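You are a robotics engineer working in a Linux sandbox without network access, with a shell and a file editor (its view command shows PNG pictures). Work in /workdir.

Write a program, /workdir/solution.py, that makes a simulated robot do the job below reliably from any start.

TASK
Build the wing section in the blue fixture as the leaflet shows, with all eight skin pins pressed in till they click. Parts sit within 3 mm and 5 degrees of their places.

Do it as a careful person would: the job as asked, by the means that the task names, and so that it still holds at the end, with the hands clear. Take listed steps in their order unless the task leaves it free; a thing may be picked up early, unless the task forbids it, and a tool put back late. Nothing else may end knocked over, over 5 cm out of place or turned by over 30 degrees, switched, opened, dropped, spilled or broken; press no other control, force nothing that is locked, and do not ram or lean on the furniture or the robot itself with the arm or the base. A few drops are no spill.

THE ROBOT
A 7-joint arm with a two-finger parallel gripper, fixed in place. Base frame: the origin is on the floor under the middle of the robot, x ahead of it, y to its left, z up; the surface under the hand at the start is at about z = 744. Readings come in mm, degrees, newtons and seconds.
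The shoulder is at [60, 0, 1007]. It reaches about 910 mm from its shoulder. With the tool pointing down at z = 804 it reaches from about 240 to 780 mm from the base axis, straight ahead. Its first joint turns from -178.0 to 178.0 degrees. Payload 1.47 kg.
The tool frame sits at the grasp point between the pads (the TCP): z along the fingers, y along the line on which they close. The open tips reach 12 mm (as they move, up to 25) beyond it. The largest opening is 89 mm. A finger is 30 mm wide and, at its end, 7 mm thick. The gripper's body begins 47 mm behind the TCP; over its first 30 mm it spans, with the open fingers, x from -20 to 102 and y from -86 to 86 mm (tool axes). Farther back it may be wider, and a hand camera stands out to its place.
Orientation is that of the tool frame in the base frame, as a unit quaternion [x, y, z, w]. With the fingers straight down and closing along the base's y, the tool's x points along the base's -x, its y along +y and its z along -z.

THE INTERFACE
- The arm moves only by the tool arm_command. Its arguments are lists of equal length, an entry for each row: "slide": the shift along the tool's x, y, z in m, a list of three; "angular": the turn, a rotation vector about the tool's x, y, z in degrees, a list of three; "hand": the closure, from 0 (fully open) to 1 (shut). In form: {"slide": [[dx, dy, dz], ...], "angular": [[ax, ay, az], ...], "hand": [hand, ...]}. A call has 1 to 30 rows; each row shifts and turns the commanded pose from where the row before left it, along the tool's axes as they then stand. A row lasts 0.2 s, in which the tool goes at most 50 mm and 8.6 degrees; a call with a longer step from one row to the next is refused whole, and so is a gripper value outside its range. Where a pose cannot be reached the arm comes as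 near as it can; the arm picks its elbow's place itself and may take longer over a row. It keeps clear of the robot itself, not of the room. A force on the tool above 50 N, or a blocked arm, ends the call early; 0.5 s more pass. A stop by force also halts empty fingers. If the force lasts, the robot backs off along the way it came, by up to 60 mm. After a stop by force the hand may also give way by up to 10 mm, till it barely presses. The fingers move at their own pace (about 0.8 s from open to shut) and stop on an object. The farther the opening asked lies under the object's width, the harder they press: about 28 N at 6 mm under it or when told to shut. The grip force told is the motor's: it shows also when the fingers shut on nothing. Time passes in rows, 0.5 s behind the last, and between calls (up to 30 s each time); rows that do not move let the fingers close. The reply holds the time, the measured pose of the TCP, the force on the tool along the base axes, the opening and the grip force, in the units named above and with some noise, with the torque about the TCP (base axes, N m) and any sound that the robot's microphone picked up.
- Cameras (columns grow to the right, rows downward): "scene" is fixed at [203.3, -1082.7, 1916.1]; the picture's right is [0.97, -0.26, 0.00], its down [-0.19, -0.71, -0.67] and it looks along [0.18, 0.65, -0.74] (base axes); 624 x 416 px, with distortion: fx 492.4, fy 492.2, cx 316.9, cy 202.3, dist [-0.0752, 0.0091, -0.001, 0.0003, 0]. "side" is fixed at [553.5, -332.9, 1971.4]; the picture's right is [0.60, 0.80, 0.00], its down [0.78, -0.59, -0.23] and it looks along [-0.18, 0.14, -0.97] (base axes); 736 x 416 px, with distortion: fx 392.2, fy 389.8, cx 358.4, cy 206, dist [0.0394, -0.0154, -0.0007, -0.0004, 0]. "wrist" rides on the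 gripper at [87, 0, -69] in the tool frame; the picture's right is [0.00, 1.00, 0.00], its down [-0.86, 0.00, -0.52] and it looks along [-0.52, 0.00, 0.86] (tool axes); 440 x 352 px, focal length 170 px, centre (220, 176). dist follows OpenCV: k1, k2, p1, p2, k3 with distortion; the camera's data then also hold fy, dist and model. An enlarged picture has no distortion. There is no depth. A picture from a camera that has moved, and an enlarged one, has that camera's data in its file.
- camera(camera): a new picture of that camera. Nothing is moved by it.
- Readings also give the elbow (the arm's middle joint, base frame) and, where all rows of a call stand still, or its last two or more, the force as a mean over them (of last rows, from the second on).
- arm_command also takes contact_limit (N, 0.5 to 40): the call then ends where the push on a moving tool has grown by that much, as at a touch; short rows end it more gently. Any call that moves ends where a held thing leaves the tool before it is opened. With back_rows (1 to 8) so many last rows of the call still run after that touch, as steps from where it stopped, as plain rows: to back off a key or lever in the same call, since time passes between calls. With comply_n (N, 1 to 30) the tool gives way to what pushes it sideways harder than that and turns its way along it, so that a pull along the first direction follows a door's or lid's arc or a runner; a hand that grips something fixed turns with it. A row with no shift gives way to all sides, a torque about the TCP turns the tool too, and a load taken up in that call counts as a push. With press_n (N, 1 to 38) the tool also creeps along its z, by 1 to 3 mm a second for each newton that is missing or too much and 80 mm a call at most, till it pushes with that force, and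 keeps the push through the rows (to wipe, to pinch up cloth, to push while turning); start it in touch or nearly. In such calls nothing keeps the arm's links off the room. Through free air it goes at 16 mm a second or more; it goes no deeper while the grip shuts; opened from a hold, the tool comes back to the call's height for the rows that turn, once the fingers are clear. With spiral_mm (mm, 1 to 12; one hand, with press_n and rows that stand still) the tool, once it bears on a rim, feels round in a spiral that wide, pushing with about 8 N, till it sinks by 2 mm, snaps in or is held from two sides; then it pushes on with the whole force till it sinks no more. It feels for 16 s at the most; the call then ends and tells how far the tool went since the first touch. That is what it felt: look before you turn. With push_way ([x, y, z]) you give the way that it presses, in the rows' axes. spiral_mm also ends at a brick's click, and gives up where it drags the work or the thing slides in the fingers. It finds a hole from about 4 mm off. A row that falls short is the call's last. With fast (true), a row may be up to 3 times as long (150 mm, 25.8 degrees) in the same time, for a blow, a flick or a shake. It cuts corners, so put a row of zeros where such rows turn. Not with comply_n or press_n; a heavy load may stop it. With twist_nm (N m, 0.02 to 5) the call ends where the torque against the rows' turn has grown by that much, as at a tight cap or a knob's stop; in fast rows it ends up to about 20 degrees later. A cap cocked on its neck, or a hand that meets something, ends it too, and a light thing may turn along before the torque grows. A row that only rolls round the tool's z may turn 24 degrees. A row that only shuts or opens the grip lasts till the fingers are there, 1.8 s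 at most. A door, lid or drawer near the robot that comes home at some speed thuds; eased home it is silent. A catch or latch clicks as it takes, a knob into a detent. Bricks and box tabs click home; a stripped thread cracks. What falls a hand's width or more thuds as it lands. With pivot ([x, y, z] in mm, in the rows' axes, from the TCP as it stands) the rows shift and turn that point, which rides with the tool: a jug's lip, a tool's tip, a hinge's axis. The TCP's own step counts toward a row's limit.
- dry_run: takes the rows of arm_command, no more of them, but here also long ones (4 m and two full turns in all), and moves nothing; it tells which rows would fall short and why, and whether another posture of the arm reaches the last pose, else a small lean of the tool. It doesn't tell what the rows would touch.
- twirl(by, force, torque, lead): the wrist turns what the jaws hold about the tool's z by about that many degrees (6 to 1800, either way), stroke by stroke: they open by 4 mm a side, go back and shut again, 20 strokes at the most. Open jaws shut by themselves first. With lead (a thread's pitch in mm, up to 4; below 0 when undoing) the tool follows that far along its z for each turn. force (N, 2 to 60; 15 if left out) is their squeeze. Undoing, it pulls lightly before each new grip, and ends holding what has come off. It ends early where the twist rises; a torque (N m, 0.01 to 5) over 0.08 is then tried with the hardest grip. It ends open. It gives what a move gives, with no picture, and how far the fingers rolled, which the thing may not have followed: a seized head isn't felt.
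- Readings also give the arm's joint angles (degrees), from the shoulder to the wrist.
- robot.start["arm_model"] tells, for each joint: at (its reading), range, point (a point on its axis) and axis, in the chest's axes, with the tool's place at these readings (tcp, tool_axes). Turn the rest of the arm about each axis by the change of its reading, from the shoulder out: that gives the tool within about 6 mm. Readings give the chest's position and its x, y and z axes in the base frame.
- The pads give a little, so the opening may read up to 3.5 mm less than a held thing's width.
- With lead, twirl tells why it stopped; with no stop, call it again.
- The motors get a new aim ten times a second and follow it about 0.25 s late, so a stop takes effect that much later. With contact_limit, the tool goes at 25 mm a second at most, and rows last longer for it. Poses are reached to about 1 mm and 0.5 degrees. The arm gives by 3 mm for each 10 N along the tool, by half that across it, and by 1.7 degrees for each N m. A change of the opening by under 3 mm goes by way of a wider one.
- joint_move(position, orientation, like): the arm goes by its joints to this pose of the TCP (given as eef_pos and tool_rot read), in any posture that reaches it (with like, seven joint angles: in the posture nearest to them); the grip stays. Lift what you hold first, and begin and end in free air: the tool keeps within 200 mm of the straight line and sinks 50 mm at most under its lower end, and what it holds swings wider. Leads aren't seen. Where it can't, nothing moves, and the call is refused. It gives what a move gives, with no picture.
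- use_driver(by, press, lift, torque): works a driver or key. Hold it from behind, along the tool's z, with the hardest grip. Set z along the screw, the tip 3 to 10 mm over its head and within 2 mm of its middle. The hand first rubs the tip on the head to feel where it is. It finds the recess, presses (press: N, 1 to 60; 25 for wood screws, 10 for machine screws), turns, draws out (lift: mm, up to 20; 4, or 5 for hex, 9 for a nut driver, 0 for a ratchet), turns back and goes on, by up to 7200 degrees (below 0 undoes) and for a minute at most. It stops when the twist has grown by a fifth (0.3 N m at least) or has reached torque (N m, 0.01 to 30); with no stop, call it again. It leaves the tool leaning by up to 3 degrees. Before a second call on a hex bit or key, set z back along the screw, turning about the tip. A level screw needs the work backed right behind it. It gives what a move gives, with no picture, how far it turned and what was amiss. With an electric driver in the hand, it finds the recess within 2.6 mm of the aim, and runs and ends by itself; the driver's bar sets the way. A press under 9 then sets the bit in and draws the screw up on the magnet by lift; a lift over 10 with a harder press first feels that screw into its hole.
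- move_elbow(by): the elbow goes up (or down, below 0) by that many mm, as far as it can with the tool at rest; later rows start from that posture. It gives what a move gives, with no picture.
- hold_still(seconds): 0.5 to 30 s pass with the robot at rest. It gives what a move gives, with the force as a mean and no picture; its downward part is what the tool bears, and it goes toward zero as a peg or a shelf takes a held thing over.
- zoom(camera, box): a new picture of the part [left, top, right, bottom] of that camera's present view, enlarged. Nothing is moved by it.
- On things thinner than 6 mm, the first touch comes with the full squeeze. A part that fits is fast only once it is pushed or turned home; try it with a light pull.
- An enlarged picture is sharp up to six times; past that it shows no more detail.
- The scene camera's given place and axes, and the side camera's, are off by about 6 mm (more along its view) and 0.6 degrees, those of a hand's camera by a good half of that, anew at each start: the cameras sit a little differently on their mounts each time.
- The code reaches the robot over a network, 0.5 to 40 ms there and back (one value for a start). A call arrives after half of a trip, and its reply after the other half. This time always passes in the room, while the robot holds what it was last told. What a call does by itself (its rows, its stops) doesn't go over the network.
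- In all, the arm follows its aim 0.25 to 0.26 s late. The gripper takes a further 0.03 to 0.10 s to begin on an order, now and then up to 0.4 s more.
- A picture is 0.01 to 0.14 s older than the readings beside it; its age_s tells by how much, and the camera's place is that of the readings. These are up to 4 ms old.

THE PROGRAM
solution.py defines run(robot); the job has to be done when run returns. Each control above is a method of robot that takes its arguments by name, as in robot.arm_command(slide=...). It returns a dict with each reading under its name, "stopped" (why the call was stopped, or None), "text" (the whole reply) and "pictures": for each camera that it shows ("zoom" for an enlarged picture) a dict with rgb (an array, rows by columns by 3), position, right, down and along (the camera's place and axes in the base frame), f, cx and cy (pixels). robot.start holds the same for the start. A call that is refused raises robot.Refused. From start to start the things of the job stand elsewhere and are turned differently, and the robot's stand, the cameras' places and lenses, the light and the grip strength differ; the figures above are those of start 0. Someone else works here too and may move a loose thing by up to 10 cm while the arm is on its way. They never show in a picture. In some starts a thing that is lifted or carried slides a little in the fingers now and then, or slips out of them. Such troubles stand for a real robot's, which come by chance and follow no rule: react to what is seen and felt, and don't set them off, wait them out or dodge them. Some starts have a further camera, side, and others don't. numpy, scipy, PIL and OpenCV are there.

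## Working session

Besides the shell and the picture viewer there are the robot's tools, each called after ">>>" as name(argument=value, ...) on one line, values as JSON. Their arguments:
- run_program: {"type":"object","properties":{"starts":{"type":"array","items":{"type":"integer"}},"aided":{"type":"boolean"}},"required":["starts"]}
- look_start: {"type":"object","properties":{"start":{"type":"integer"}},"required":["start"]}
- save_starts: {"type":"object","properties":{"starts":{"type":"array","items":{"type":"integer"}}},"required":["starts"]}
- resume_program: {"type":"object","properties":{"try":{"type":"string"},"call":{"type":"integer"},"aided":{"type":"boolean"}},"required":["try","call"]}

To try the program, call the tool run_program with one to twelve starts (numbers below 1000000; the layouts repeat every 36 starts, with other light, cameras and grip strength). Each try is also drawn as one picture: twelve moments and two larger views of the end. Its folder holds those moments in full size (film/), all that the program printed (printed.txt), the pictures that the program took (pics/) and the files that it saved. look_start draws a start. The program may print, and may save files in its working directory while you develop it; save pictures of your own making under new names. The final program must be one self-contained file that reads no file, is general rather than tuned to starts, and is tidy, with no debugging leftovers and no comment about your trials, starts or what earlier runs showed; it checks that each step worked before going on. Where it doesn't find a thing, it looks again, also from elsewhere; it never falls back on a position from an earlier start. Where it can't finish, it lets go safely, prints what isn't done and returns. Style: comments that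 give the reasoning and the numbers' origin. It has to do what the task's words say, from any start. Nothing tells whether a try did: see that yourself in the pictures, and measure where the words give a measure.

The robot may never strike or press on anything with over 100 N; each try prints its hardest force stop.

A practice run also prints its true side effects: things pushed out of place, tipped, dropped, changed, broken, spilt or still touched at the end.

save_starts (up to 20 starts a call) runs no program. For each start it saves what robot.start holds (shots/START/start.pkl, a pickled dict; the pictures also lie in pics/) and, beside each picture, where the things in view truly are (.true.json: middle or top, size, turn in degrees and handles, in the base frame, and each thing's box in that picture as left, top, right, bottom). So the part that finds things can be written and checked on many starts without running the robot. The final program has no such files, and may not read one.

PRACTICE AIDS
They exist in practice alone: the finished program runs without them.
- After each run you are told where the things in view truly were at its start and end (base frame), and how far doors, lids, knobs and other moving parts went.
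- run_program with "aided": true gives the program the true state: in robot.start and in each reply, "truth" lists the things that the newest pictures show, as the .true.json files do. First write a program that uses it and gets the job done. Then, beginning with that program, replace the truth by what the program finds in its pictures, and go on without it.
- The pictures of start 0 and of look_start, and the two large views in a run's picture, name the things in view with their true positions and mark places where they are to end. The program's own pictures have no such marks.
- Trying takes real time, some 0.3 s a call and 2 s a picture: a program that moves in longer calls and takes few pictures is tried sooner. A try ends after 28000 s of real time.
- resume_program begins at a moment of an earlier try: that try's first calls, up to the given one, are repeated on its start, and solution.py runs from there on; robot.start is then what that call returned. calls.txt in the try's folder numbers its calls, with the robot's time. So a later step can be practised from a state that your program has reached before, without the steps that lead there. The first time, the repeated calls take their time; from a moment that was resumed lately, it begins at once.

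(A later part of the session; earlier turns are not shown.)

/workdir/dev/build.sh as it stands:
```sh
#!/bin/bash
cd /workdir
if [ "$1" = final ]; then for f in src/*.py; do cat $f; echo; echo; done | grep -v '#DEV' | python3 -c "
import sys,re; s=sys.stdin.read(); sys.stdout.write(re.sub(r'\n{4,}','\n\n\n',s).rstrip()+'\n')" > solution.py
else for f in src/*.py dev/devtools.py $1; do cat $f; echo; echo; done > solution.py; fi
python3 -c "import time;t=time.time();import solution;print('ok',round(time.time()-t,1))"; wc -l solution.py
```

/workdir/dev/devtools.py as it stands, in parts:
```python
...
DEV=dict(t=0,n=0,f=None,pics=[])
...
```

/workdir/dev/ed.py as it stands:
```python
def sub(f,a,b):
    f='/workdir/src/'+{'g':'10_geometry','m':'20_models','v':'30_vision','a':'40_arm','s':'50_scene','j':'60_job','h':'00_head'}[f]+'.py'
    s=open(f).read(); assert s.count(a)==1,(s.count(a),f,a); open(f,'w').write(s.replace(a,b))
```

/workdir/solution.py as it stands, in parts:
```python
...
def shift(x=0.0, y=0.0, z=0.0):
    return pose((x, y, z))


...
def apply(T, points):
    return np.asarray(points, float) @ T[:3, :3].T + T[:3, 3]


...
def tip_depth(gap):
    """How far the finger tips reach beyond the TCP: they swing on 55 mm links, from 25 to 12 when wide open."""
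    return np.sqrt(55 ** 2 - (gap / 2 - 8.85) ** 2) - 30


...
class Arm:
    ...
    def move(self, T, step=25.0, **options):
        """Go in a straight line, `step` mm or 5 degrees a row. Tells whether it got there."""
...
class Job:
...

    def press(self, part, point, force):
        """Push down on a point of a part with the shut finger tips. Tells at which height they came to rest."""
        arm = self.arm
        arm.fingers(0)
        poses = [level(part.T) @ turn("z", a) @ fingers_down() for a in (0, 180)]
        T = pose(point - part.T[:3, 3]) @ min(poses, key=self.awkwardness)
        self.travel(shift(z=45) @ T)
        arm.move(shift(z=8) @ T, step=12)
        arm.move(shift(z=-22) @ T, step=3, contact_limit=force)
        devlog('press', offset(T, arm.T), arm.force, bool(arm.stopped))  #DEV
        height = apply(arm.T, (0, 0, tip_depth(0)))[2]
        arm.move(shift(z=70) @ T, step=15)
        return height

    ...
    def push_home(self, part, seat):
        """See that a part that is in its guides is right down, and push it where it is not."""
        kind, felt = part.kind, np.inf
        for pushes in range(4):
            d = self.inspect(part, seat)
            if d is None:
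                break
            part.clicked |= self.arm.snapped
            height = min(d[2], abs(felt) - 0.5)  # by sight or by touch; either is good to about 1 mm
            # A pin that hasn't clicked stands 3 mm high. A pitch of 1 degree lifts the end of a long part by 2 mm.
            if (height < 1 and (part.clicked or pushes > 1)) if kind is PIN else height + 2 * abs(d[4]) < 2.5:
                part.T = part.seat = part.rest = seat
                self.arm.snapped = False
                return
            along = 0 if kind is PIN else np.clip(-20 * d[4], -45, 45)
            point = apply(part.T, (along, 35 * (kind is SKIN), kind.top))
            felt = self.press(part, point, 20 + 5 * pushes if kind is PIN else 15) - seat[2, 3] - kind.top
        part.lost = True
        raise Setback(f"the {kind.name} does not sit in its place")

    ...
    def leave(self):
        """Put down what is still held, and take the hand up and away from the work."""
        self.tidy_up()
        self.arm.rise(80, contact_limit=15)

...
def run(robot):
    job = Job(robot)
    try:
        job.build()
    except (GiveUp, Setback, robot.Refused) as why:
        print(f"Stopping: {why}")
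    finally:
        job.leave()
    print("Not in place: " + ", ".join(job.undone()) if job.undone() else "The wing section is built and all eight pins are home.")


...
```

```bash
cd /workdir; cat src/30_vision.py
```

```text
# ---------------------------------------------------------------- pictures

WOOD = np.array([0.20, -0.26])  # the bench top's ln(R/G) and ln(B/G) under neutral light


def ramp(x, lo, hi):
    return np.clip((x - lo) / (hi - lo), 0, 1)


def sample(image, uv):
    """The image at picture coordinates (pixel middles lie at whole numbers plus a half)."""
    at = (uv - 0.5).astype(np.float32)
    return cv2.remap(image, at[..., 0], at[..., 1], cv2.INTER_LINEAR, borderMode=cv2.BORDER_REPLICATE)


class Camera:
    """A camera at the pose T (x right, y down, z along the view)."""

    def __init__(self, T, f, centre, w, h, dist=None):
        self.T, self.f, self.centre, self.w, self.h, self.dist = T, f, np.array(centre), w, h, dist
        self.xs, self.ys = (np.arange(w) + 0.5 - centre[0]) / f, (np.arange(h)[:, None] + 0.5 - centre[1]) / f

    def pixels(self, Q):
        """Picture coordinates of points in the camera's frame."""
        xy = Q[..., :2] / np.maximum(Q[..., 2:], 1e-3)
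        if self.dist is not None:
            r2 = np.minimum(np.sum(xy ** 2, -1, keepdims=True), 1.5)
            xy = xy * (1 + self.dist[0] * r2 + self.dist[1] * r2 ** 2)
        return self.centre + self.f * xy

    def project(self, points):
        return self.pixels(apply(inv(self.T), points))

    def inside(self, uv, rim=0):
        return np.all((uv > rim) & (uv < np.array([self.w, self.h]) - rim), axis=-1)

    def on_level(self, uv, z):
        """Where the sight lines through these pixels meet the height z."""
        xy = (np.asarray(uv, float) - self.centre) / self.f
        rays = np.concatenate([xy, np.ones_like(xy[..., :1])], -1) @ self.T[:3, :3].T
        return self.T[:3, 3] + rays * (z - self.T[2, 3]) / rays[..., 2:]

    def render(self, bodies):
        """For each pixel, 1 / depth of the nearest face of these (shape, pose), and that face's paint (or -1)."""
        near = np.zeros((self.h, self.w), np.float32)
        paint = np.full((self.h, self.w), -1, np.int8)
        size = (self.w, self.h)
        for shape, T in bodies:
            C, first = inv(self.T) @ T, shape.starts[:-1]
            corners, normals = apply(C, shape.corners), shape.normals @ C[:3, :3].T
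            pixels, offsets = self.pixels(corners) - 0.5, np.sum(corners[first] * normals, 1)
            lo = np.clip(np.floor(np.minimum.reduceat(pixels, first)), 0, size).astype(int)
            hi = np.clip(np.ceil(np.maximum.reduceat(pixels, first)) + 1, 0, size).astype(int)
            paints = shape.paints * ((shape.paints != PAINTS.index("polished")) | (shape.normals @ T[2, :3] > SKYWARD))
            nearest, farthest = np.minimum.reduceat(corners[:, 2], first), np.maximum.reduceat(corners[:, 2], first)
            for i in np.flatnonzero((offsets < -1e-3) & (farthest > 10) & np.all(hi > lo, 1)):
                (u0, v0), (u1, v1), uv = lo[i], hi[i], pixels[first[i]:shape.starts[i + 1]]
                if nearest[i] < 10:  # cut off what lies behind the lens
                    Q, cut = corners[first[i]:shape.starts[i + 1]], []
                    for p, q in zip(Q, np.roll(Q, -1, 0)):
                        cut += [p] if p[2] >= 10 else []
                        cut += [p + (q - p) * (10 - p[2]) / (q[2] - p[2])] if (p[2] >= 10) != (q[2] >= 10) else []
                    uv = self.pixels(np.array(cut)) - 0.5
                cover = np.zeros((v1 - v0, u1 - u0), np.uint8)
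                cv2.fillPoly(cover, [((uv - lo[i]) * 16).astype(np.int32)], 1, shift=4)
                n = normals[i] / offsets[i]
                value = np.minimum(n[0] * self.xs[u0:u1] + (n[1] * self.ys[v0:v1] + n[2]), 1 / max(nearest[i], 10)) * cover
                wins = value > near[v0:v1, u0:u1]
                near[v0:v1, u0:u1][wins] = value[wins]
                paint[v0:v1, u0:u1][wins] = paints[i]
        return near, paint


class View(Camera):
    """One picture with its camera."""

    def __init__(self, picture, cast=None):
        self.rgb = picture["rgb"].astype(np.float32)
        self.smooth = cv2.GaussianBlur(self.rgb, (0, 0), 0.6)
        axes = np.array([picture["right"], picture["down"], picture["along"]], float).T
        super().__init__(pose(picture["position"], Rotation.from_matrix(axes).as_matrix()), picture["f"],
                         (picture["cx"], picture["cy"]), self.rgb.shape[1], self.rgb.shape[0], picture.get("dist"))
        # Ratios of the channels do not change with shade or exposure; the 4 calms the grain in the dark.
        logs = np.log(self.smooth + 4)
        self.chroma = logs[..., [0, 2]] - logs[..., [1]]
        self.cast = self.wood_cast() if cast is None else cast
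        self.hand = []  # (shape, pose) of the fingers and what they hold: they hide the scene
        self.maps = {}
        self.last_hidden = None, None

    def wood_cast(self):
        """The camera's colour cast, from the bench top that fills much of every picture."""
        wood = (norm(self.chroma - WOOD, axis=2) < 0.15) & (self.smooth[..., 1] > 90)
        return np.median(self.chroma[wood], 0) - WOOD if wood.sum() > 2000 else np.zeros(2)

    def colour(self, name):
        """For each pixel, from 0 to 1, how much it looks like that material."""
        if name not in self.maps:
            a, b = np.moveaxis(self.chroma - self.cast, 2, 0)
            light = self.smooth.max(2)
            rules = {
                "blue": lambda: ramp(b - a, 0.15, 0.35) * ramp(b, 0.08, 0.2),
                "green": lambda: ramp(-a, -0.02, 0.06) * ramp(-b, 0.1, 0.25),
                "gold": lambda: ramp(-b - 0.8 * a, 0.2, 0.36) * ramp(a, -0.04, 0.04),
                "orange": lambda: ramp(a + 0.4 * b, 0.15, 0.26) * ramp(-b, 0.1, 0.22),
                "red": lambda: ramp(a, 0.35, 0.6) * ramp(b, -0.28, -0.16),
                "white": lambda: ramp(np.hypot(a, b), 0.22, 0.12) * ramp(light, 40, 70),
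                "grey": lambda: ramp(b - a, -0.36, -0.24) * ramp(b - a, 0.35, 0.2) * ramp(a, -0.14, -0.08),
                "wood": lambda: ramp(np.hypot(a - WOOD[0], b - WOOD[1]), 0.2, 0.1),
            }
            rules["polished"] = rules["grey"]
            self.maps[name] = (rules[name]() * ramp(light, 20, 35)).astype(np.float32)
        return self.maps[name]

    def hidden(self, others):
        """1 / depth of these bodies and the hand, grown by a pixel."""
        bodies = list(others) + self.hand
        key = self.T.tobytes(), [T.tobytes() for _, T in bodies]
        if key != self.last_hidden[0]:
            self.last_hidden = key, cv2.dilate(self.render(bodies)[0], np.ones((3, 3)))
        return self.last_hidden[1]

    def cover(self, shape, T, others):
        """Of the pixels where the shape should show: how many have its colour, and how many there are."""
        near, paint = self.render([(shape, T)])
        shows = cv2.erode((near > self.hidden(others)).astype(np.uint8), np.ones((2, 2))) > 0
        counts = np.zeros(2)
        for number in set(shape.paints) - {0}:
            own = shows & (paint == number)
            counts += (self.colour(PAINTS[number])[own] > 0.3).sum(), own.sum()
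        return counts

    def evidence(self, colour, others):
        """Like colour(), but a neutral 0.5 where one of these bodies would look the same."""
        pale = ("white", "grey", "polished")
        alike = [0] + [PAINTS.index(name) for name in (pale if colour in pale else (colour,))]
        explained = cv2.dilate(np.isin(self.render(others)[1], alike).astype(np.uint8), np.ones((5, 5))) > 0
        return np.where(explained, np.minimum(self.colour(colour), 0.5), self.colour(colour)).astype(np.float32)

    def edges(self, shape, T, hidden, reach):
        """Match the shape's visible edges to the picture, searching `reach` pixels to each side.

        Gives the points' numbers, their normals in the picture, the places found and a weight.
        A wide search trusts only outlines where the part's colour ends; a narrow one takes the
        steepest step of any kind, which lies on the edge without the bias of a colour threshold.
        """
        C = inv(self.T) @ T
        Q, outline, front1, front2, out = shape.outline(slice(None), C, self.T[2, :3])
        fine = reach <= 2.5
        uv = self.pixels(Q)
        wanted = (front1 != front2) | (front1 & front2 & shape.distinct) if fine else outline
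        near = np.maximum(cv2.erode(self.render([(shape, T)])[0], np.ones((3, 3))), hidden)
        k = np.flatnonzero(wanted & (Q[:, 2] > 15) & self.inside(uv, 3))
        k = k[near[uv[k, 1].astype(int), uv[k, 0].astype(int)] * (Q[k, 2] - 3) < 1]
        along = self.pixels(Q[k] + shape.tangents[k] @ C[:3, :3].T) - uv[k]
        keep = norm(along, axis=1) > 0.25 * self.f / Q[k, 2]  # an edge seen end-on has no direction
        k, along = k[keep], unit(along[keep])
        if not len(k):
            return k, along, along, np.zeros(0)
        normal = along[:, ::-1] * (1, -1)
        outward = self.pixels(Q[k] + out[k]) - uv[k]
        normal *= np.where(np.sum(normal * outward, 1) < 0, -1, 1)[:, None]
        s = np.arange(-reach - 2, reach + 2.01, 0.5)
        lines = uv[k, None] + s[:, None] * normal[:, None]
        if fine:
            profile = sample(self.smooth, lines)
            step = norm(profile[:, 5:-3] - profile[:, 3:-5], axis=2) / 25
        else:
            profile = np.zeros(lines.shape[:2], np.float32)
            for name in set(shape.colours[k]):
                own = shape.colours[k] == name
                profile[own] = sample(self.colour(name), lines[own])
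            step = np.maximum(profile[:, :-8] + profile[:, 2:-6] - profile[:, 6:-2] - profile[:, 8:], 0)
        s = s[4:-4]
        best = np.argmax((step * (1 - 0.5 * (s / reach) ** 2))[:, 1:-1], 1) + 1
        lo, top, hi = (step[np.arange(len(k)), best + i] for i in (-1, 0, 1))
        found = s[best] + 0.5 * np.clip((lo - hi) / np.minimum(2 * (lo - 2 * top + hi), -1e-6), -1, 1)
        weight = ramp(top, 0.25, 1.2) * (abs(best - len(s) // 2) < len(s) // 2 - 1)
        return k, normal, uv[k] + found[:, None] * normal, weight


BLOOM = 0.5  # pixels by which blur may fatten an outline; on a thin part that would pass for being nearer


def fit(shape, T, views, free, others=(), search=(10, 5, 2.5, 2.5), eye=None):
    """Move a shape's pose T till its edges lie on those in the views.

    free: how far it may plausibly be off, as a shift and a turn about its own axes (0: known).
    With eye (the same for the camera on its mount) the views' poses are corrected as well.
    Gives the pose, how well the pictures bear it out (0 to 1, by edges and colour), and the camera's correction.
    """
    prior = 1 / np.maximum(np.r_[free, np.zeros(6) if eye is None else eye, BLOOM], 1e-4) ** 2
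    hidden = [v.hidden(others) for v in views]
    moved, E, share = np.zeros(13), np.eye(4), 0.0
    for reach in search:
        matches = [v.edges(shape, T, h, reach) for v, h in zip(views, hidden)]
        weight = np.concatenate([m[3] for m in matches])
        if weight.sum() < 4:  # a mirroring part may show no outline of its own colour, yet have sharp edges
            continue
        for scale in (reach, reach / 2, reach / 4, reach / 6):
            rows, errors = [], []
            for v, (k, normal, found, _) in zip(views, matches):
                C = inv(v.T) @ T
                Q = apply(C, shape.points[k])
                g = v.f / Q[:, 2:] * np.c_[normal, -np.sum(normal * Q[:, :2], 1) / Q[:, 2]]
                h = g @ C[:3, :3]
                rim = np.sum(Q * (shape.n1[k] @ C[:3, :3].T), 1) * np.sum(Q * (shape.n2[k] @ C[:3, :3].T), 1) < 0
                rows.append(np.c_[h, np.radians(np.cross(shape.points[k], h)), -g, -np.radians(np.cross(Q, g)), rim])
                errors.append(np.sum(normal * (found - v.pixels(Q)), 1) - moved[12] * rim)
            J, e = np.vstack(rows), np.concatenate(errors)
            w = weight / (1 + (e / scale) ** 2) ** 2 / max(scale, 0.8) ** 2  # outliers lose their say
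            d = np.linalg.solve(J.T @ (w[:, None] * J) + np.diag(prior), J.T @ (w * e) - prior * moved)
            moved += d
            T, E = T @ nudge(d[:6]), E @ nudge(d[6:12])
            for v in views if eye is not None else []:
                v.T = v.T @ nudge(d[6:12])
        DEV['bloom'] = moved[12]  #DEV
        share = np.mean((abs(e) < 0.8) & (weight > 0.2))
    coloured, showing = sum(v.cover(shape, T, others) for v in views)
    return T, (share + coloured / max(showing, 30)) / 2 * (weight.sum() >= 4), E


def scan(shape, colour, guesses, spread, views, others, keep=1):
    """A random search round some guesses, for where a fit would start too far off. Gives the best poses.

    It looks for outlines with the part's colour on the inside and another outside, in ever smaller steps.
    spread: how far a guess may be off, as a shift and a turn about its own axes.
    """
    k = np.flatnonzero(shape.colours == colour)
    k = np.random.default_rng(0).permutation(k)[:160]
    maps = [(v, v.evidence(colour, others), v.hidden(others)) for v in views]

    def contrast(poses, width):
        total = 0
        for view, evidence, hidden in maps:
            Q, outline, _, _, out = shape.outline(k, inv(view.T) @ poses, view.T[2, :3])
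            inner, outer = view.pixels(Q - 1.5 * out), view.pixels(Q + width * out)
            shows = view.inside(inner) & (Q[..., 2] > 15) & (sample(hidden, inner) * (Q[..., 2] - 2) < 1)
            a, b = sample(evidence, inner), sample(evidence, outer)
            total = total + np.sum(shows * outline * (a - 0.5 + 0.5 * a * (1 - 2 * b)), 1)
        return total

    rng, best = np.random.default_rng(0), np.array(guesses)
    for scale in (1, 0.7, 0.5, 0.35, 0.25, 0.17, 0.12, 0.08, 0.05, 0.03):
        d = rng.uniform(-1, 1, (len(best), max(40, 400 // len(best)), 6)) * spread * scale
        d *= rng.random(d.shape) < 0.6  # steps in only some of the freedoms succeed more often
        d[:, 0] = 0
        poses = best[:, None] @ nudge(d)
        scores = contrast(poses.reshape(-1, 4, 4), 1.5 + 3 * scale).reshape(len(best), -1)
        order = np.argsort(-scores.max(1))[:max(keep, int(0.8 * len(best)))]
        best = poses[order, scores[order].argmax(1)]
    return best[:keep]


def unexplained(views, colour, others, grid, heights):
    """The blobs of points in space that have this colour from all sides and belong to none of the other bodies."""
    v, u = np.mgrid[:grid.h, :grid.w] + 0.5
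    points = np.array([grid.on_level(np.stack([u, v], -1), z) for z in heights], np.float32).reshape(-1, grid.w, 3)
    yes, no = np.zeros((2,) + points.shape[:2], np.int8)
    for view in views:
        Q = apply(inv(view.T), points)
        uv = view.pixels(Q)
        shows = view.inside(uv) & (Q[..., 2] > 15) & (sample(view.hidden(others), uv) * Q[..., 2] < 1)
        evidence = sample(cv2.dilate(view.evidence(colour, others), np.ones((2, 2))), uv)
        yes += shows & (evidence > 0.6)
        no += shows & (evidence < 0.3)
    solid = (yes >= 2) & (yes >= 4 * no)
    shape = len(heights), grid.h, grid.w
    labels = ndimage.label(ndimage.maximum_filter(solid.reshape(shape), 3))[0].reshape(solid.shape)[solid]
    weight = np.bincount(labels, (yes[solid] - no[solid] - 1.0) ** 2)
    return [points[solid][labels == i].astype(float) for i in np.argsort(-weight)[:3] if weight[i] > 12]


def level_map(views, colour, grid, z, known=()):
    """How much each cell of a level plane looks like that colour, as a mean over the views that see it.

    A thing at that height shows at the same cells in all views, others are smeared out. Closer views count more.
    """
    v, u = np.mgrid[:grid.h, :grid.w] + 0.5
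    points = grid.on_level(np.stack([u, v], -1), z)
    total, seen = np.zeros((2, grid.h, grid.w), np.float32)
    for view in views:
        Q = apply(inv(view.T), points)
        uv = view.pixels(Q)
        near = view.hidden(known)
        in_view = view.inside(uv) & (Q[..., 2] > 0) & (sample(near, uv) * Q[..., 2] < 1)
        weight = in_view * view.f ** 2 / np.sum(Q ** 2, -1)
        total += weight * sample(view.colour(colour) * (near == 0), uv)
        seen += weight
    return total / np.maximum(seen, 1e-6)


def best_places(field, grid, z, outline, count):
    """The poses at which this outline, turned about the vertical, best covers the field and little around it."""
    cell = grid.T[2, 3] / grid.f
    r = int(norm(outline, axis=1).max() / cell) + 7
    x, y, w, h = cv2.boundingRect((field > 0.1).astype(np.uint8))
    field = field[y:y + h + 1, x:x + w + 1]
    best, best_yaw = np.full(field.shape, -1, np.float32), np.zeros(field.shape)
    for yaw in np.arange(0, 180, min(15, 180 / r)):
        inner = np.zeros((2 * r + 1, 2 * r + 1), np.uint8)
        xy = outline @ turn("z", yaw)[:2, :2].T @ grid.T[:2, :2] / cell + r
        cv2.fillPoly(inner, [np.round(xy * 16).astype(np.int32)], 1, shift=4)
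        around = cv2.dilate(inner, cv2.getStructuringElement(cv2.MORPH_ELLIPSE, (9, 9))) - inner
        kernel = (inner / inner.sum() - around / around.sum()).astype(np.float32)
        score = cv2.filter2D(field, -1, kernel, borderType=cv2.BORDER_CONSTANT)
        best_yaw[score > best] = yaw
        best = np.maximum(best, score)
    places = []
    while len(places) < count and best.max() > 0.04:
        v, u = np.unravel_index(np.argmax(best), best.shape)
        T = pose(grid.on_level([x + u + 0.5, y + v + 0.5], z)) @ turn("z", best_yaw[v, u])
        places.append(T)
        uv = grid.project(apply(T, np.c_[outline, np.zeros(len(outline))])) - (x, y)
        cv2.fillPoly(best, [uv.astype(np.int32)], -1)
        cv2.polylines(best, [uv.astype(np.int32)], True, -1, 5)
    return places


def from_above(T, x0, x1, y0, y1, cell):
    """A camera so far overhead that its pixels are a square grid on this part of the level frame T."""
    far = 1e6
    w, h = int((x1 - x0) / cell), int((y1 - y0) / cell)
    return Camera(T @ shift((x0 + x1) / 2, (y0 + y1) / 2, far) @ turn("x", 180), far / cell, (w / 2, h / 2), w, h)


def square(x, y, half):
    return x - half, x + half, y - half, y + half


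class Relief:
    """The heights of some bodies along the z axis of a frame: all that a hand can meet that comes down that way."""

    def __init__(self, bodies, frame, reach):
        self.grid = from_above(np.eye(4), -reach, reach, -reach, reach, 1)
        self.to_frame, far = inv(frame), self.grid.T[2, 3]
        near = self.grid.render([(shape, self.to_frame @ T) for shape, T in bodies])[0].astype(float)
        self.grown = {0: (far - 1 / np.maximum(near, 0.5 / far)).astype(np.float32)}

    def room(self, points, margin):
        """How far these points could still sink with `margin` to spare sideways (below 0: they are too low)."""
        if margin not in self.grown:
            disc = cv2.getStructuringElement(cv2.MORPH_ELLIPSE, (2 * margin + 1,) * 2)
            self.grown[margin] = cv2.dilate(self.grown[0], disc)
        points = apply(self.to_frame, points)
        uv = np.clip(self.grid.centre + points[:, :2] * (1, -1), 0, self.grid.w - 1).astype(int)
        return np.min(points[:, 2] - self.grown[margin][uv[:, 1], uv[:, 0]])
```

```bash
cd /workdir; cat src/10_geometry.py
```

```text
# ---------------------------------------------------------------- poses and shapes
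# Lengths are in mm and angles in degrees. A pose is a 4 x 4 matrix.


def pose(p=(0, 0, 0), R=None):
    T = np.eye(4)
    T[:3, 3] = p
    if R is not None:
        T[:3, :3] = R
    return T


def shift(x=0.0, y=0.0, z=0.0):
    return pose((x, y, z))


def turn(axis, angle):
    T, c, s = np.eye(4), np.cos(np.radians(angle)), np.sin(np.radians(angle))
    i, j = {"x": (1, 2), "y": (2, 0), "z": (0, 1)}[axis]
    T[i, i], T[i, j], T[j, i], T[j, j] = c, -s, s, c
    return T


def nudge(d):
    """The pose for a shift d[:3] and a rotation vector d[3:]; also for many at once."""
    T = np.zeros(d.shape[:-1] + (4, 4))
    T[..., :3, :3] = Rotation.from_rotvec(d[..., 3:].reshape(-1, 3), degrees=True).as_matrix().reshape(d.shape[:-1] + (3, 3))
    T[..., :3, 3], T[..., 3, 3] = d[..., :3], 1
    return T


def offset(A, B):
    """Shift and rotation vector that lead from pose A to pose B, in A's axes."""
    D = inv(A) @ B
    return np.r_[D[:3, 3], Rotation.from_matrix(D[:3, :3]).as_rotvec(degrees=True)]


def apply(T, points):
    return np.asarray(points, float) @ T[:3, :3].T + T[:3, 3]


def heading(v):
    return np.degrees(np.arctan2(v[..., 1], v[..., 0]))


def slant(v):
    """The angle between a unit vector and the vertical."""
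    return np.degrees(np.arccos(np.clip(v[..., 2], -1, 1)))


def level(T):
    """The level frame at a pose's origin, with the same heading."""
    return pose(T[:3, 3]) @ turn("z", heading(T[:, 0]))


def unit(v):
    return v / np.maximum(norm(v, axis=-1, keepdims=True), 1e-9)


def frame_along(p, z):
    """Some frame at p with this z axis."""
    x = unit(np.cross(np.eye(3)[np.argmin(abs(z))], z))
    return pose(p, np.c_[x, np.cross(z, x), z])


def circle(u, v, r, n=20):
    a = np.arange(n) * 2 * np.pi / n
    return np.c_[u + r * np.cos(a), v + r * np.sin(a)]


def rectangle(x, y):
    return np.array([(-x, -y), (x, -y), (x, y), (-x, y)], float)


def prism(outline, axis, lo, hi, taper=1.0):
    """Faces (corners, normal) and edges (two ends, two normals) of an outline drawn out along an axis."""
    flat = np.array(outline, float)
    ends = [np.insert(flat, axis, lo, axis=1), np.insert(taper * flat, axis, hi, axis=1)]
    e = np.eye(3)[axis]
    sides = unit(np.cross(np.roll(ends[0], -1, 0) - ends[0], ends[1] - ends[0]))
    sides *= np.sign(np.sum(sides * (ends[0] - ends[0].mean(0)) * norm(np.roll(flat, -1, 0) - flat, axis=1)[:, None]))
    faces, edges = [(ends[0], -e), (ends[1], e)], []
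    for i, n in enumerate(sides):
        j = (i + 1) % len(flat)
        faces.append((np.array([ends[0][i], ends[0][j], ends[1][j], ends[1][i]]), n))
        edges += [(ends[0][i], ends[0][j], n, -e), (ends[1][i], ends[1][j], n, e),
                  (ends[0][i], ends[1][i], n, sides[i - 1])]
    return faces, edges


def box(x0, x1, y0, y1, z0, z1):
    return prism([(x0, y0), (x1, y0), (x1, y1), (x0, y1)], 2, z0, z1)


def cone(z0, z1, r0, r1, n=14):
    return prism(circle(0, 0, r0, n), 2, z0, z1, r1 / r0)


def mark(outline, axis, level, side=1):
    """A line drawn on a face, such as a hole's rim: edges without faces."""
    ring = np.insert(np.array(outline, float), axis, level, axis=1)
    n = side * np.eye(3)[axis]
    return [], [(a, b, n, n) for a, b in zip(ring, np.roll(ring, -1, 0))]


def placed(pieces, T):
    """The same (colour, prism) pairs, moved to the pose T."""
    R = T[:3, :3]
    return [(colour, ([(apply(T, corners), R @ n) for corners, n in faces],
                      [(apply(T, a), apply(T, b), R @ n1, R @ n2) for a, b, n1, n2 in edges]))
            for colour, (faces, edges) in pieces]


PAINTS = (None, "blue", "green", "gold", "orange", "red", "white", "grey", "polished", "black")
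SKYWARD = 0.6  # a polished face looks grey only if its normal points up this much; otherwise it mirrors the bench


class Shape:
    """A body as the camera sees it: its faces, and points along its edges."""

    def __init__(self, pieces, step=4.0):
        """pieces: (colour, prism) pairs; a piece without a colour only hides what lies behind it."""
        faces = [(corners, n, PAINTS.index(colour)) for colour, (faces, _) in pieces for corners, n in faces]
        self.corners = np.vstack([corners for corners, _, _ in faces])
        self.starts = np.cumsum([0] + [len(corners) for corners, _, _ in faces])
        self.normals, self.paints = np.array([n for _, n, _ in faces]), np.array([colour for _, _, colour in faces])
        rows, colours = [], []
        for colour, (_, edges) in pieces:
            for a, b, n1, n2 in edges if colour else []:
                count = max(1, round(norm(b - a) / step))
                for s in (np.arange(count) + 0.5) / count:
                    rows.append((a + s * (b - a), unit(b - a), n1, n2))
                    colours.append(colour)
        self.points, self.tangents, self.n1, self.n2 = np.array(rows).reshape(-1, 4, 3).transpose(1, 0, 2)
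        self.colours = np.array(colours)
        bend = np.sum(self.n1 * self.n2, 1)
        self.distinct = (bend < 0.87) | (bend > 0.9999)  # a bend of over 30 degrees, or a drawn line

    def outline(self, k, C, up):
        """Of the edge points k, at the pose or poses C in a camera's frame whose vertical is `up`: their places,
        whether they bound the body's colour, whether both their faces show, and the way out of the colour."""
        R = np.swapaxes(C[..., :3, :3], -1, -2)
        Q, N1, N2 = self.points[k] @ R + C[..., None, :3, 3], self.n1[k] @ R, self.n2[k] @ R
        front1, front2 = np.sum(Q * N1, -1) < 0, np.sum(Q * N2, -1) < 0
        matt = self.colours[k] != "polished"
        plain1, plain2 = front1 & (matt | (N1 @ up > SKYWARD)), front2 & (matt | (N2 @ up > SKYWARD))
        out = np.where((front1 & front2)[..., None], np.where(plain1[..., None], N2, N1), N1 + N2)
        return Q, plain1 != plain2, front1, front2, out

    def placed(self, T):
        moved = copy(self)
        moved.corners, moved.points = apply(T, self.corners), apply(T, self.points)
        moved.normals, moved.tangents, moved.n1, moved.n2 = (v @ T[:3, :3].T for v in (self.normals, self.tangents, self.n1, self.n2))
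        return moved
```

```bash
cd /workdir; export OMP_NUM_THREADS=1 OPENBLAS_NUM_THREADS=1; cp -r src old/src_1440; cat > /tmp/e1.py <<'EOF'
exec(open('dev/ed.py').read())
sub('j','''    def press(self, part, point, force):
        """Push down on a point of a part with the shut finger tips. Tells at which height they came to rest."""
''','''    def press(self, part, point, floor, force):
        """Push a point of a part down to the height `floor` with the shut finger tips. Tells how far above that they came to rest.

        The aim goes no deeper than the arm gives under that force (0.3 mm for each N), so a late stop does no harm.
        """
''')
sub('j','''        arm.move(shift(z=-22) @ T, step=3, contact_limit=force)
''','''        arm.move(shift(z=floor - point[2] - 0.3 * force - 1) @ T, step=3, contact_limit=force)
''')
sub('j','''        height = apply(arm.T, (0, 0, tip_depth(0)))[2]
''','''        height = apply(arm.T, (0, 0, tip_depth(0)))[2] - floor
''')
sub('j','''            felt = self.press(part, point, 20 + 5 * pushes if kind is PIN else 15) - seat[2, 3] - kind.top
''','''            felt = self.press(part, point, seat[2, 3] + kind.top, 20 + 5 * pushes if kind is PIN else 15)
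''')
sub('j','''    except (GiveUp, Setback, robot.Refused) as why:
        print(f"Stopping: {why}")
    finally:
        job.leave()
''','''    except Exception as why:  # whatever it is, the hand must not be left holding something over the work
        print(f"Stopping: {why}")
        devraise()  #DEV
    job.leave()
''')
EOF
python3 /tmp/e1.py; cat >> dev/devtools.py <<'EOF'
def devraise():
    import traceback; traceback.print_exc(file=__import__('sys').stdout)
EOF
dev/build.sh final; awk 'length>130' solution.py | wc -l; awk 'length>120' solution.py | wc -l; grep -n -i "dev" solution.py; python3 -m pyflakes solution.py 2>&1 | head
```

```text
ok 0.6
1865 solution.py
25
87
python3.13: No module named pyflakes
```

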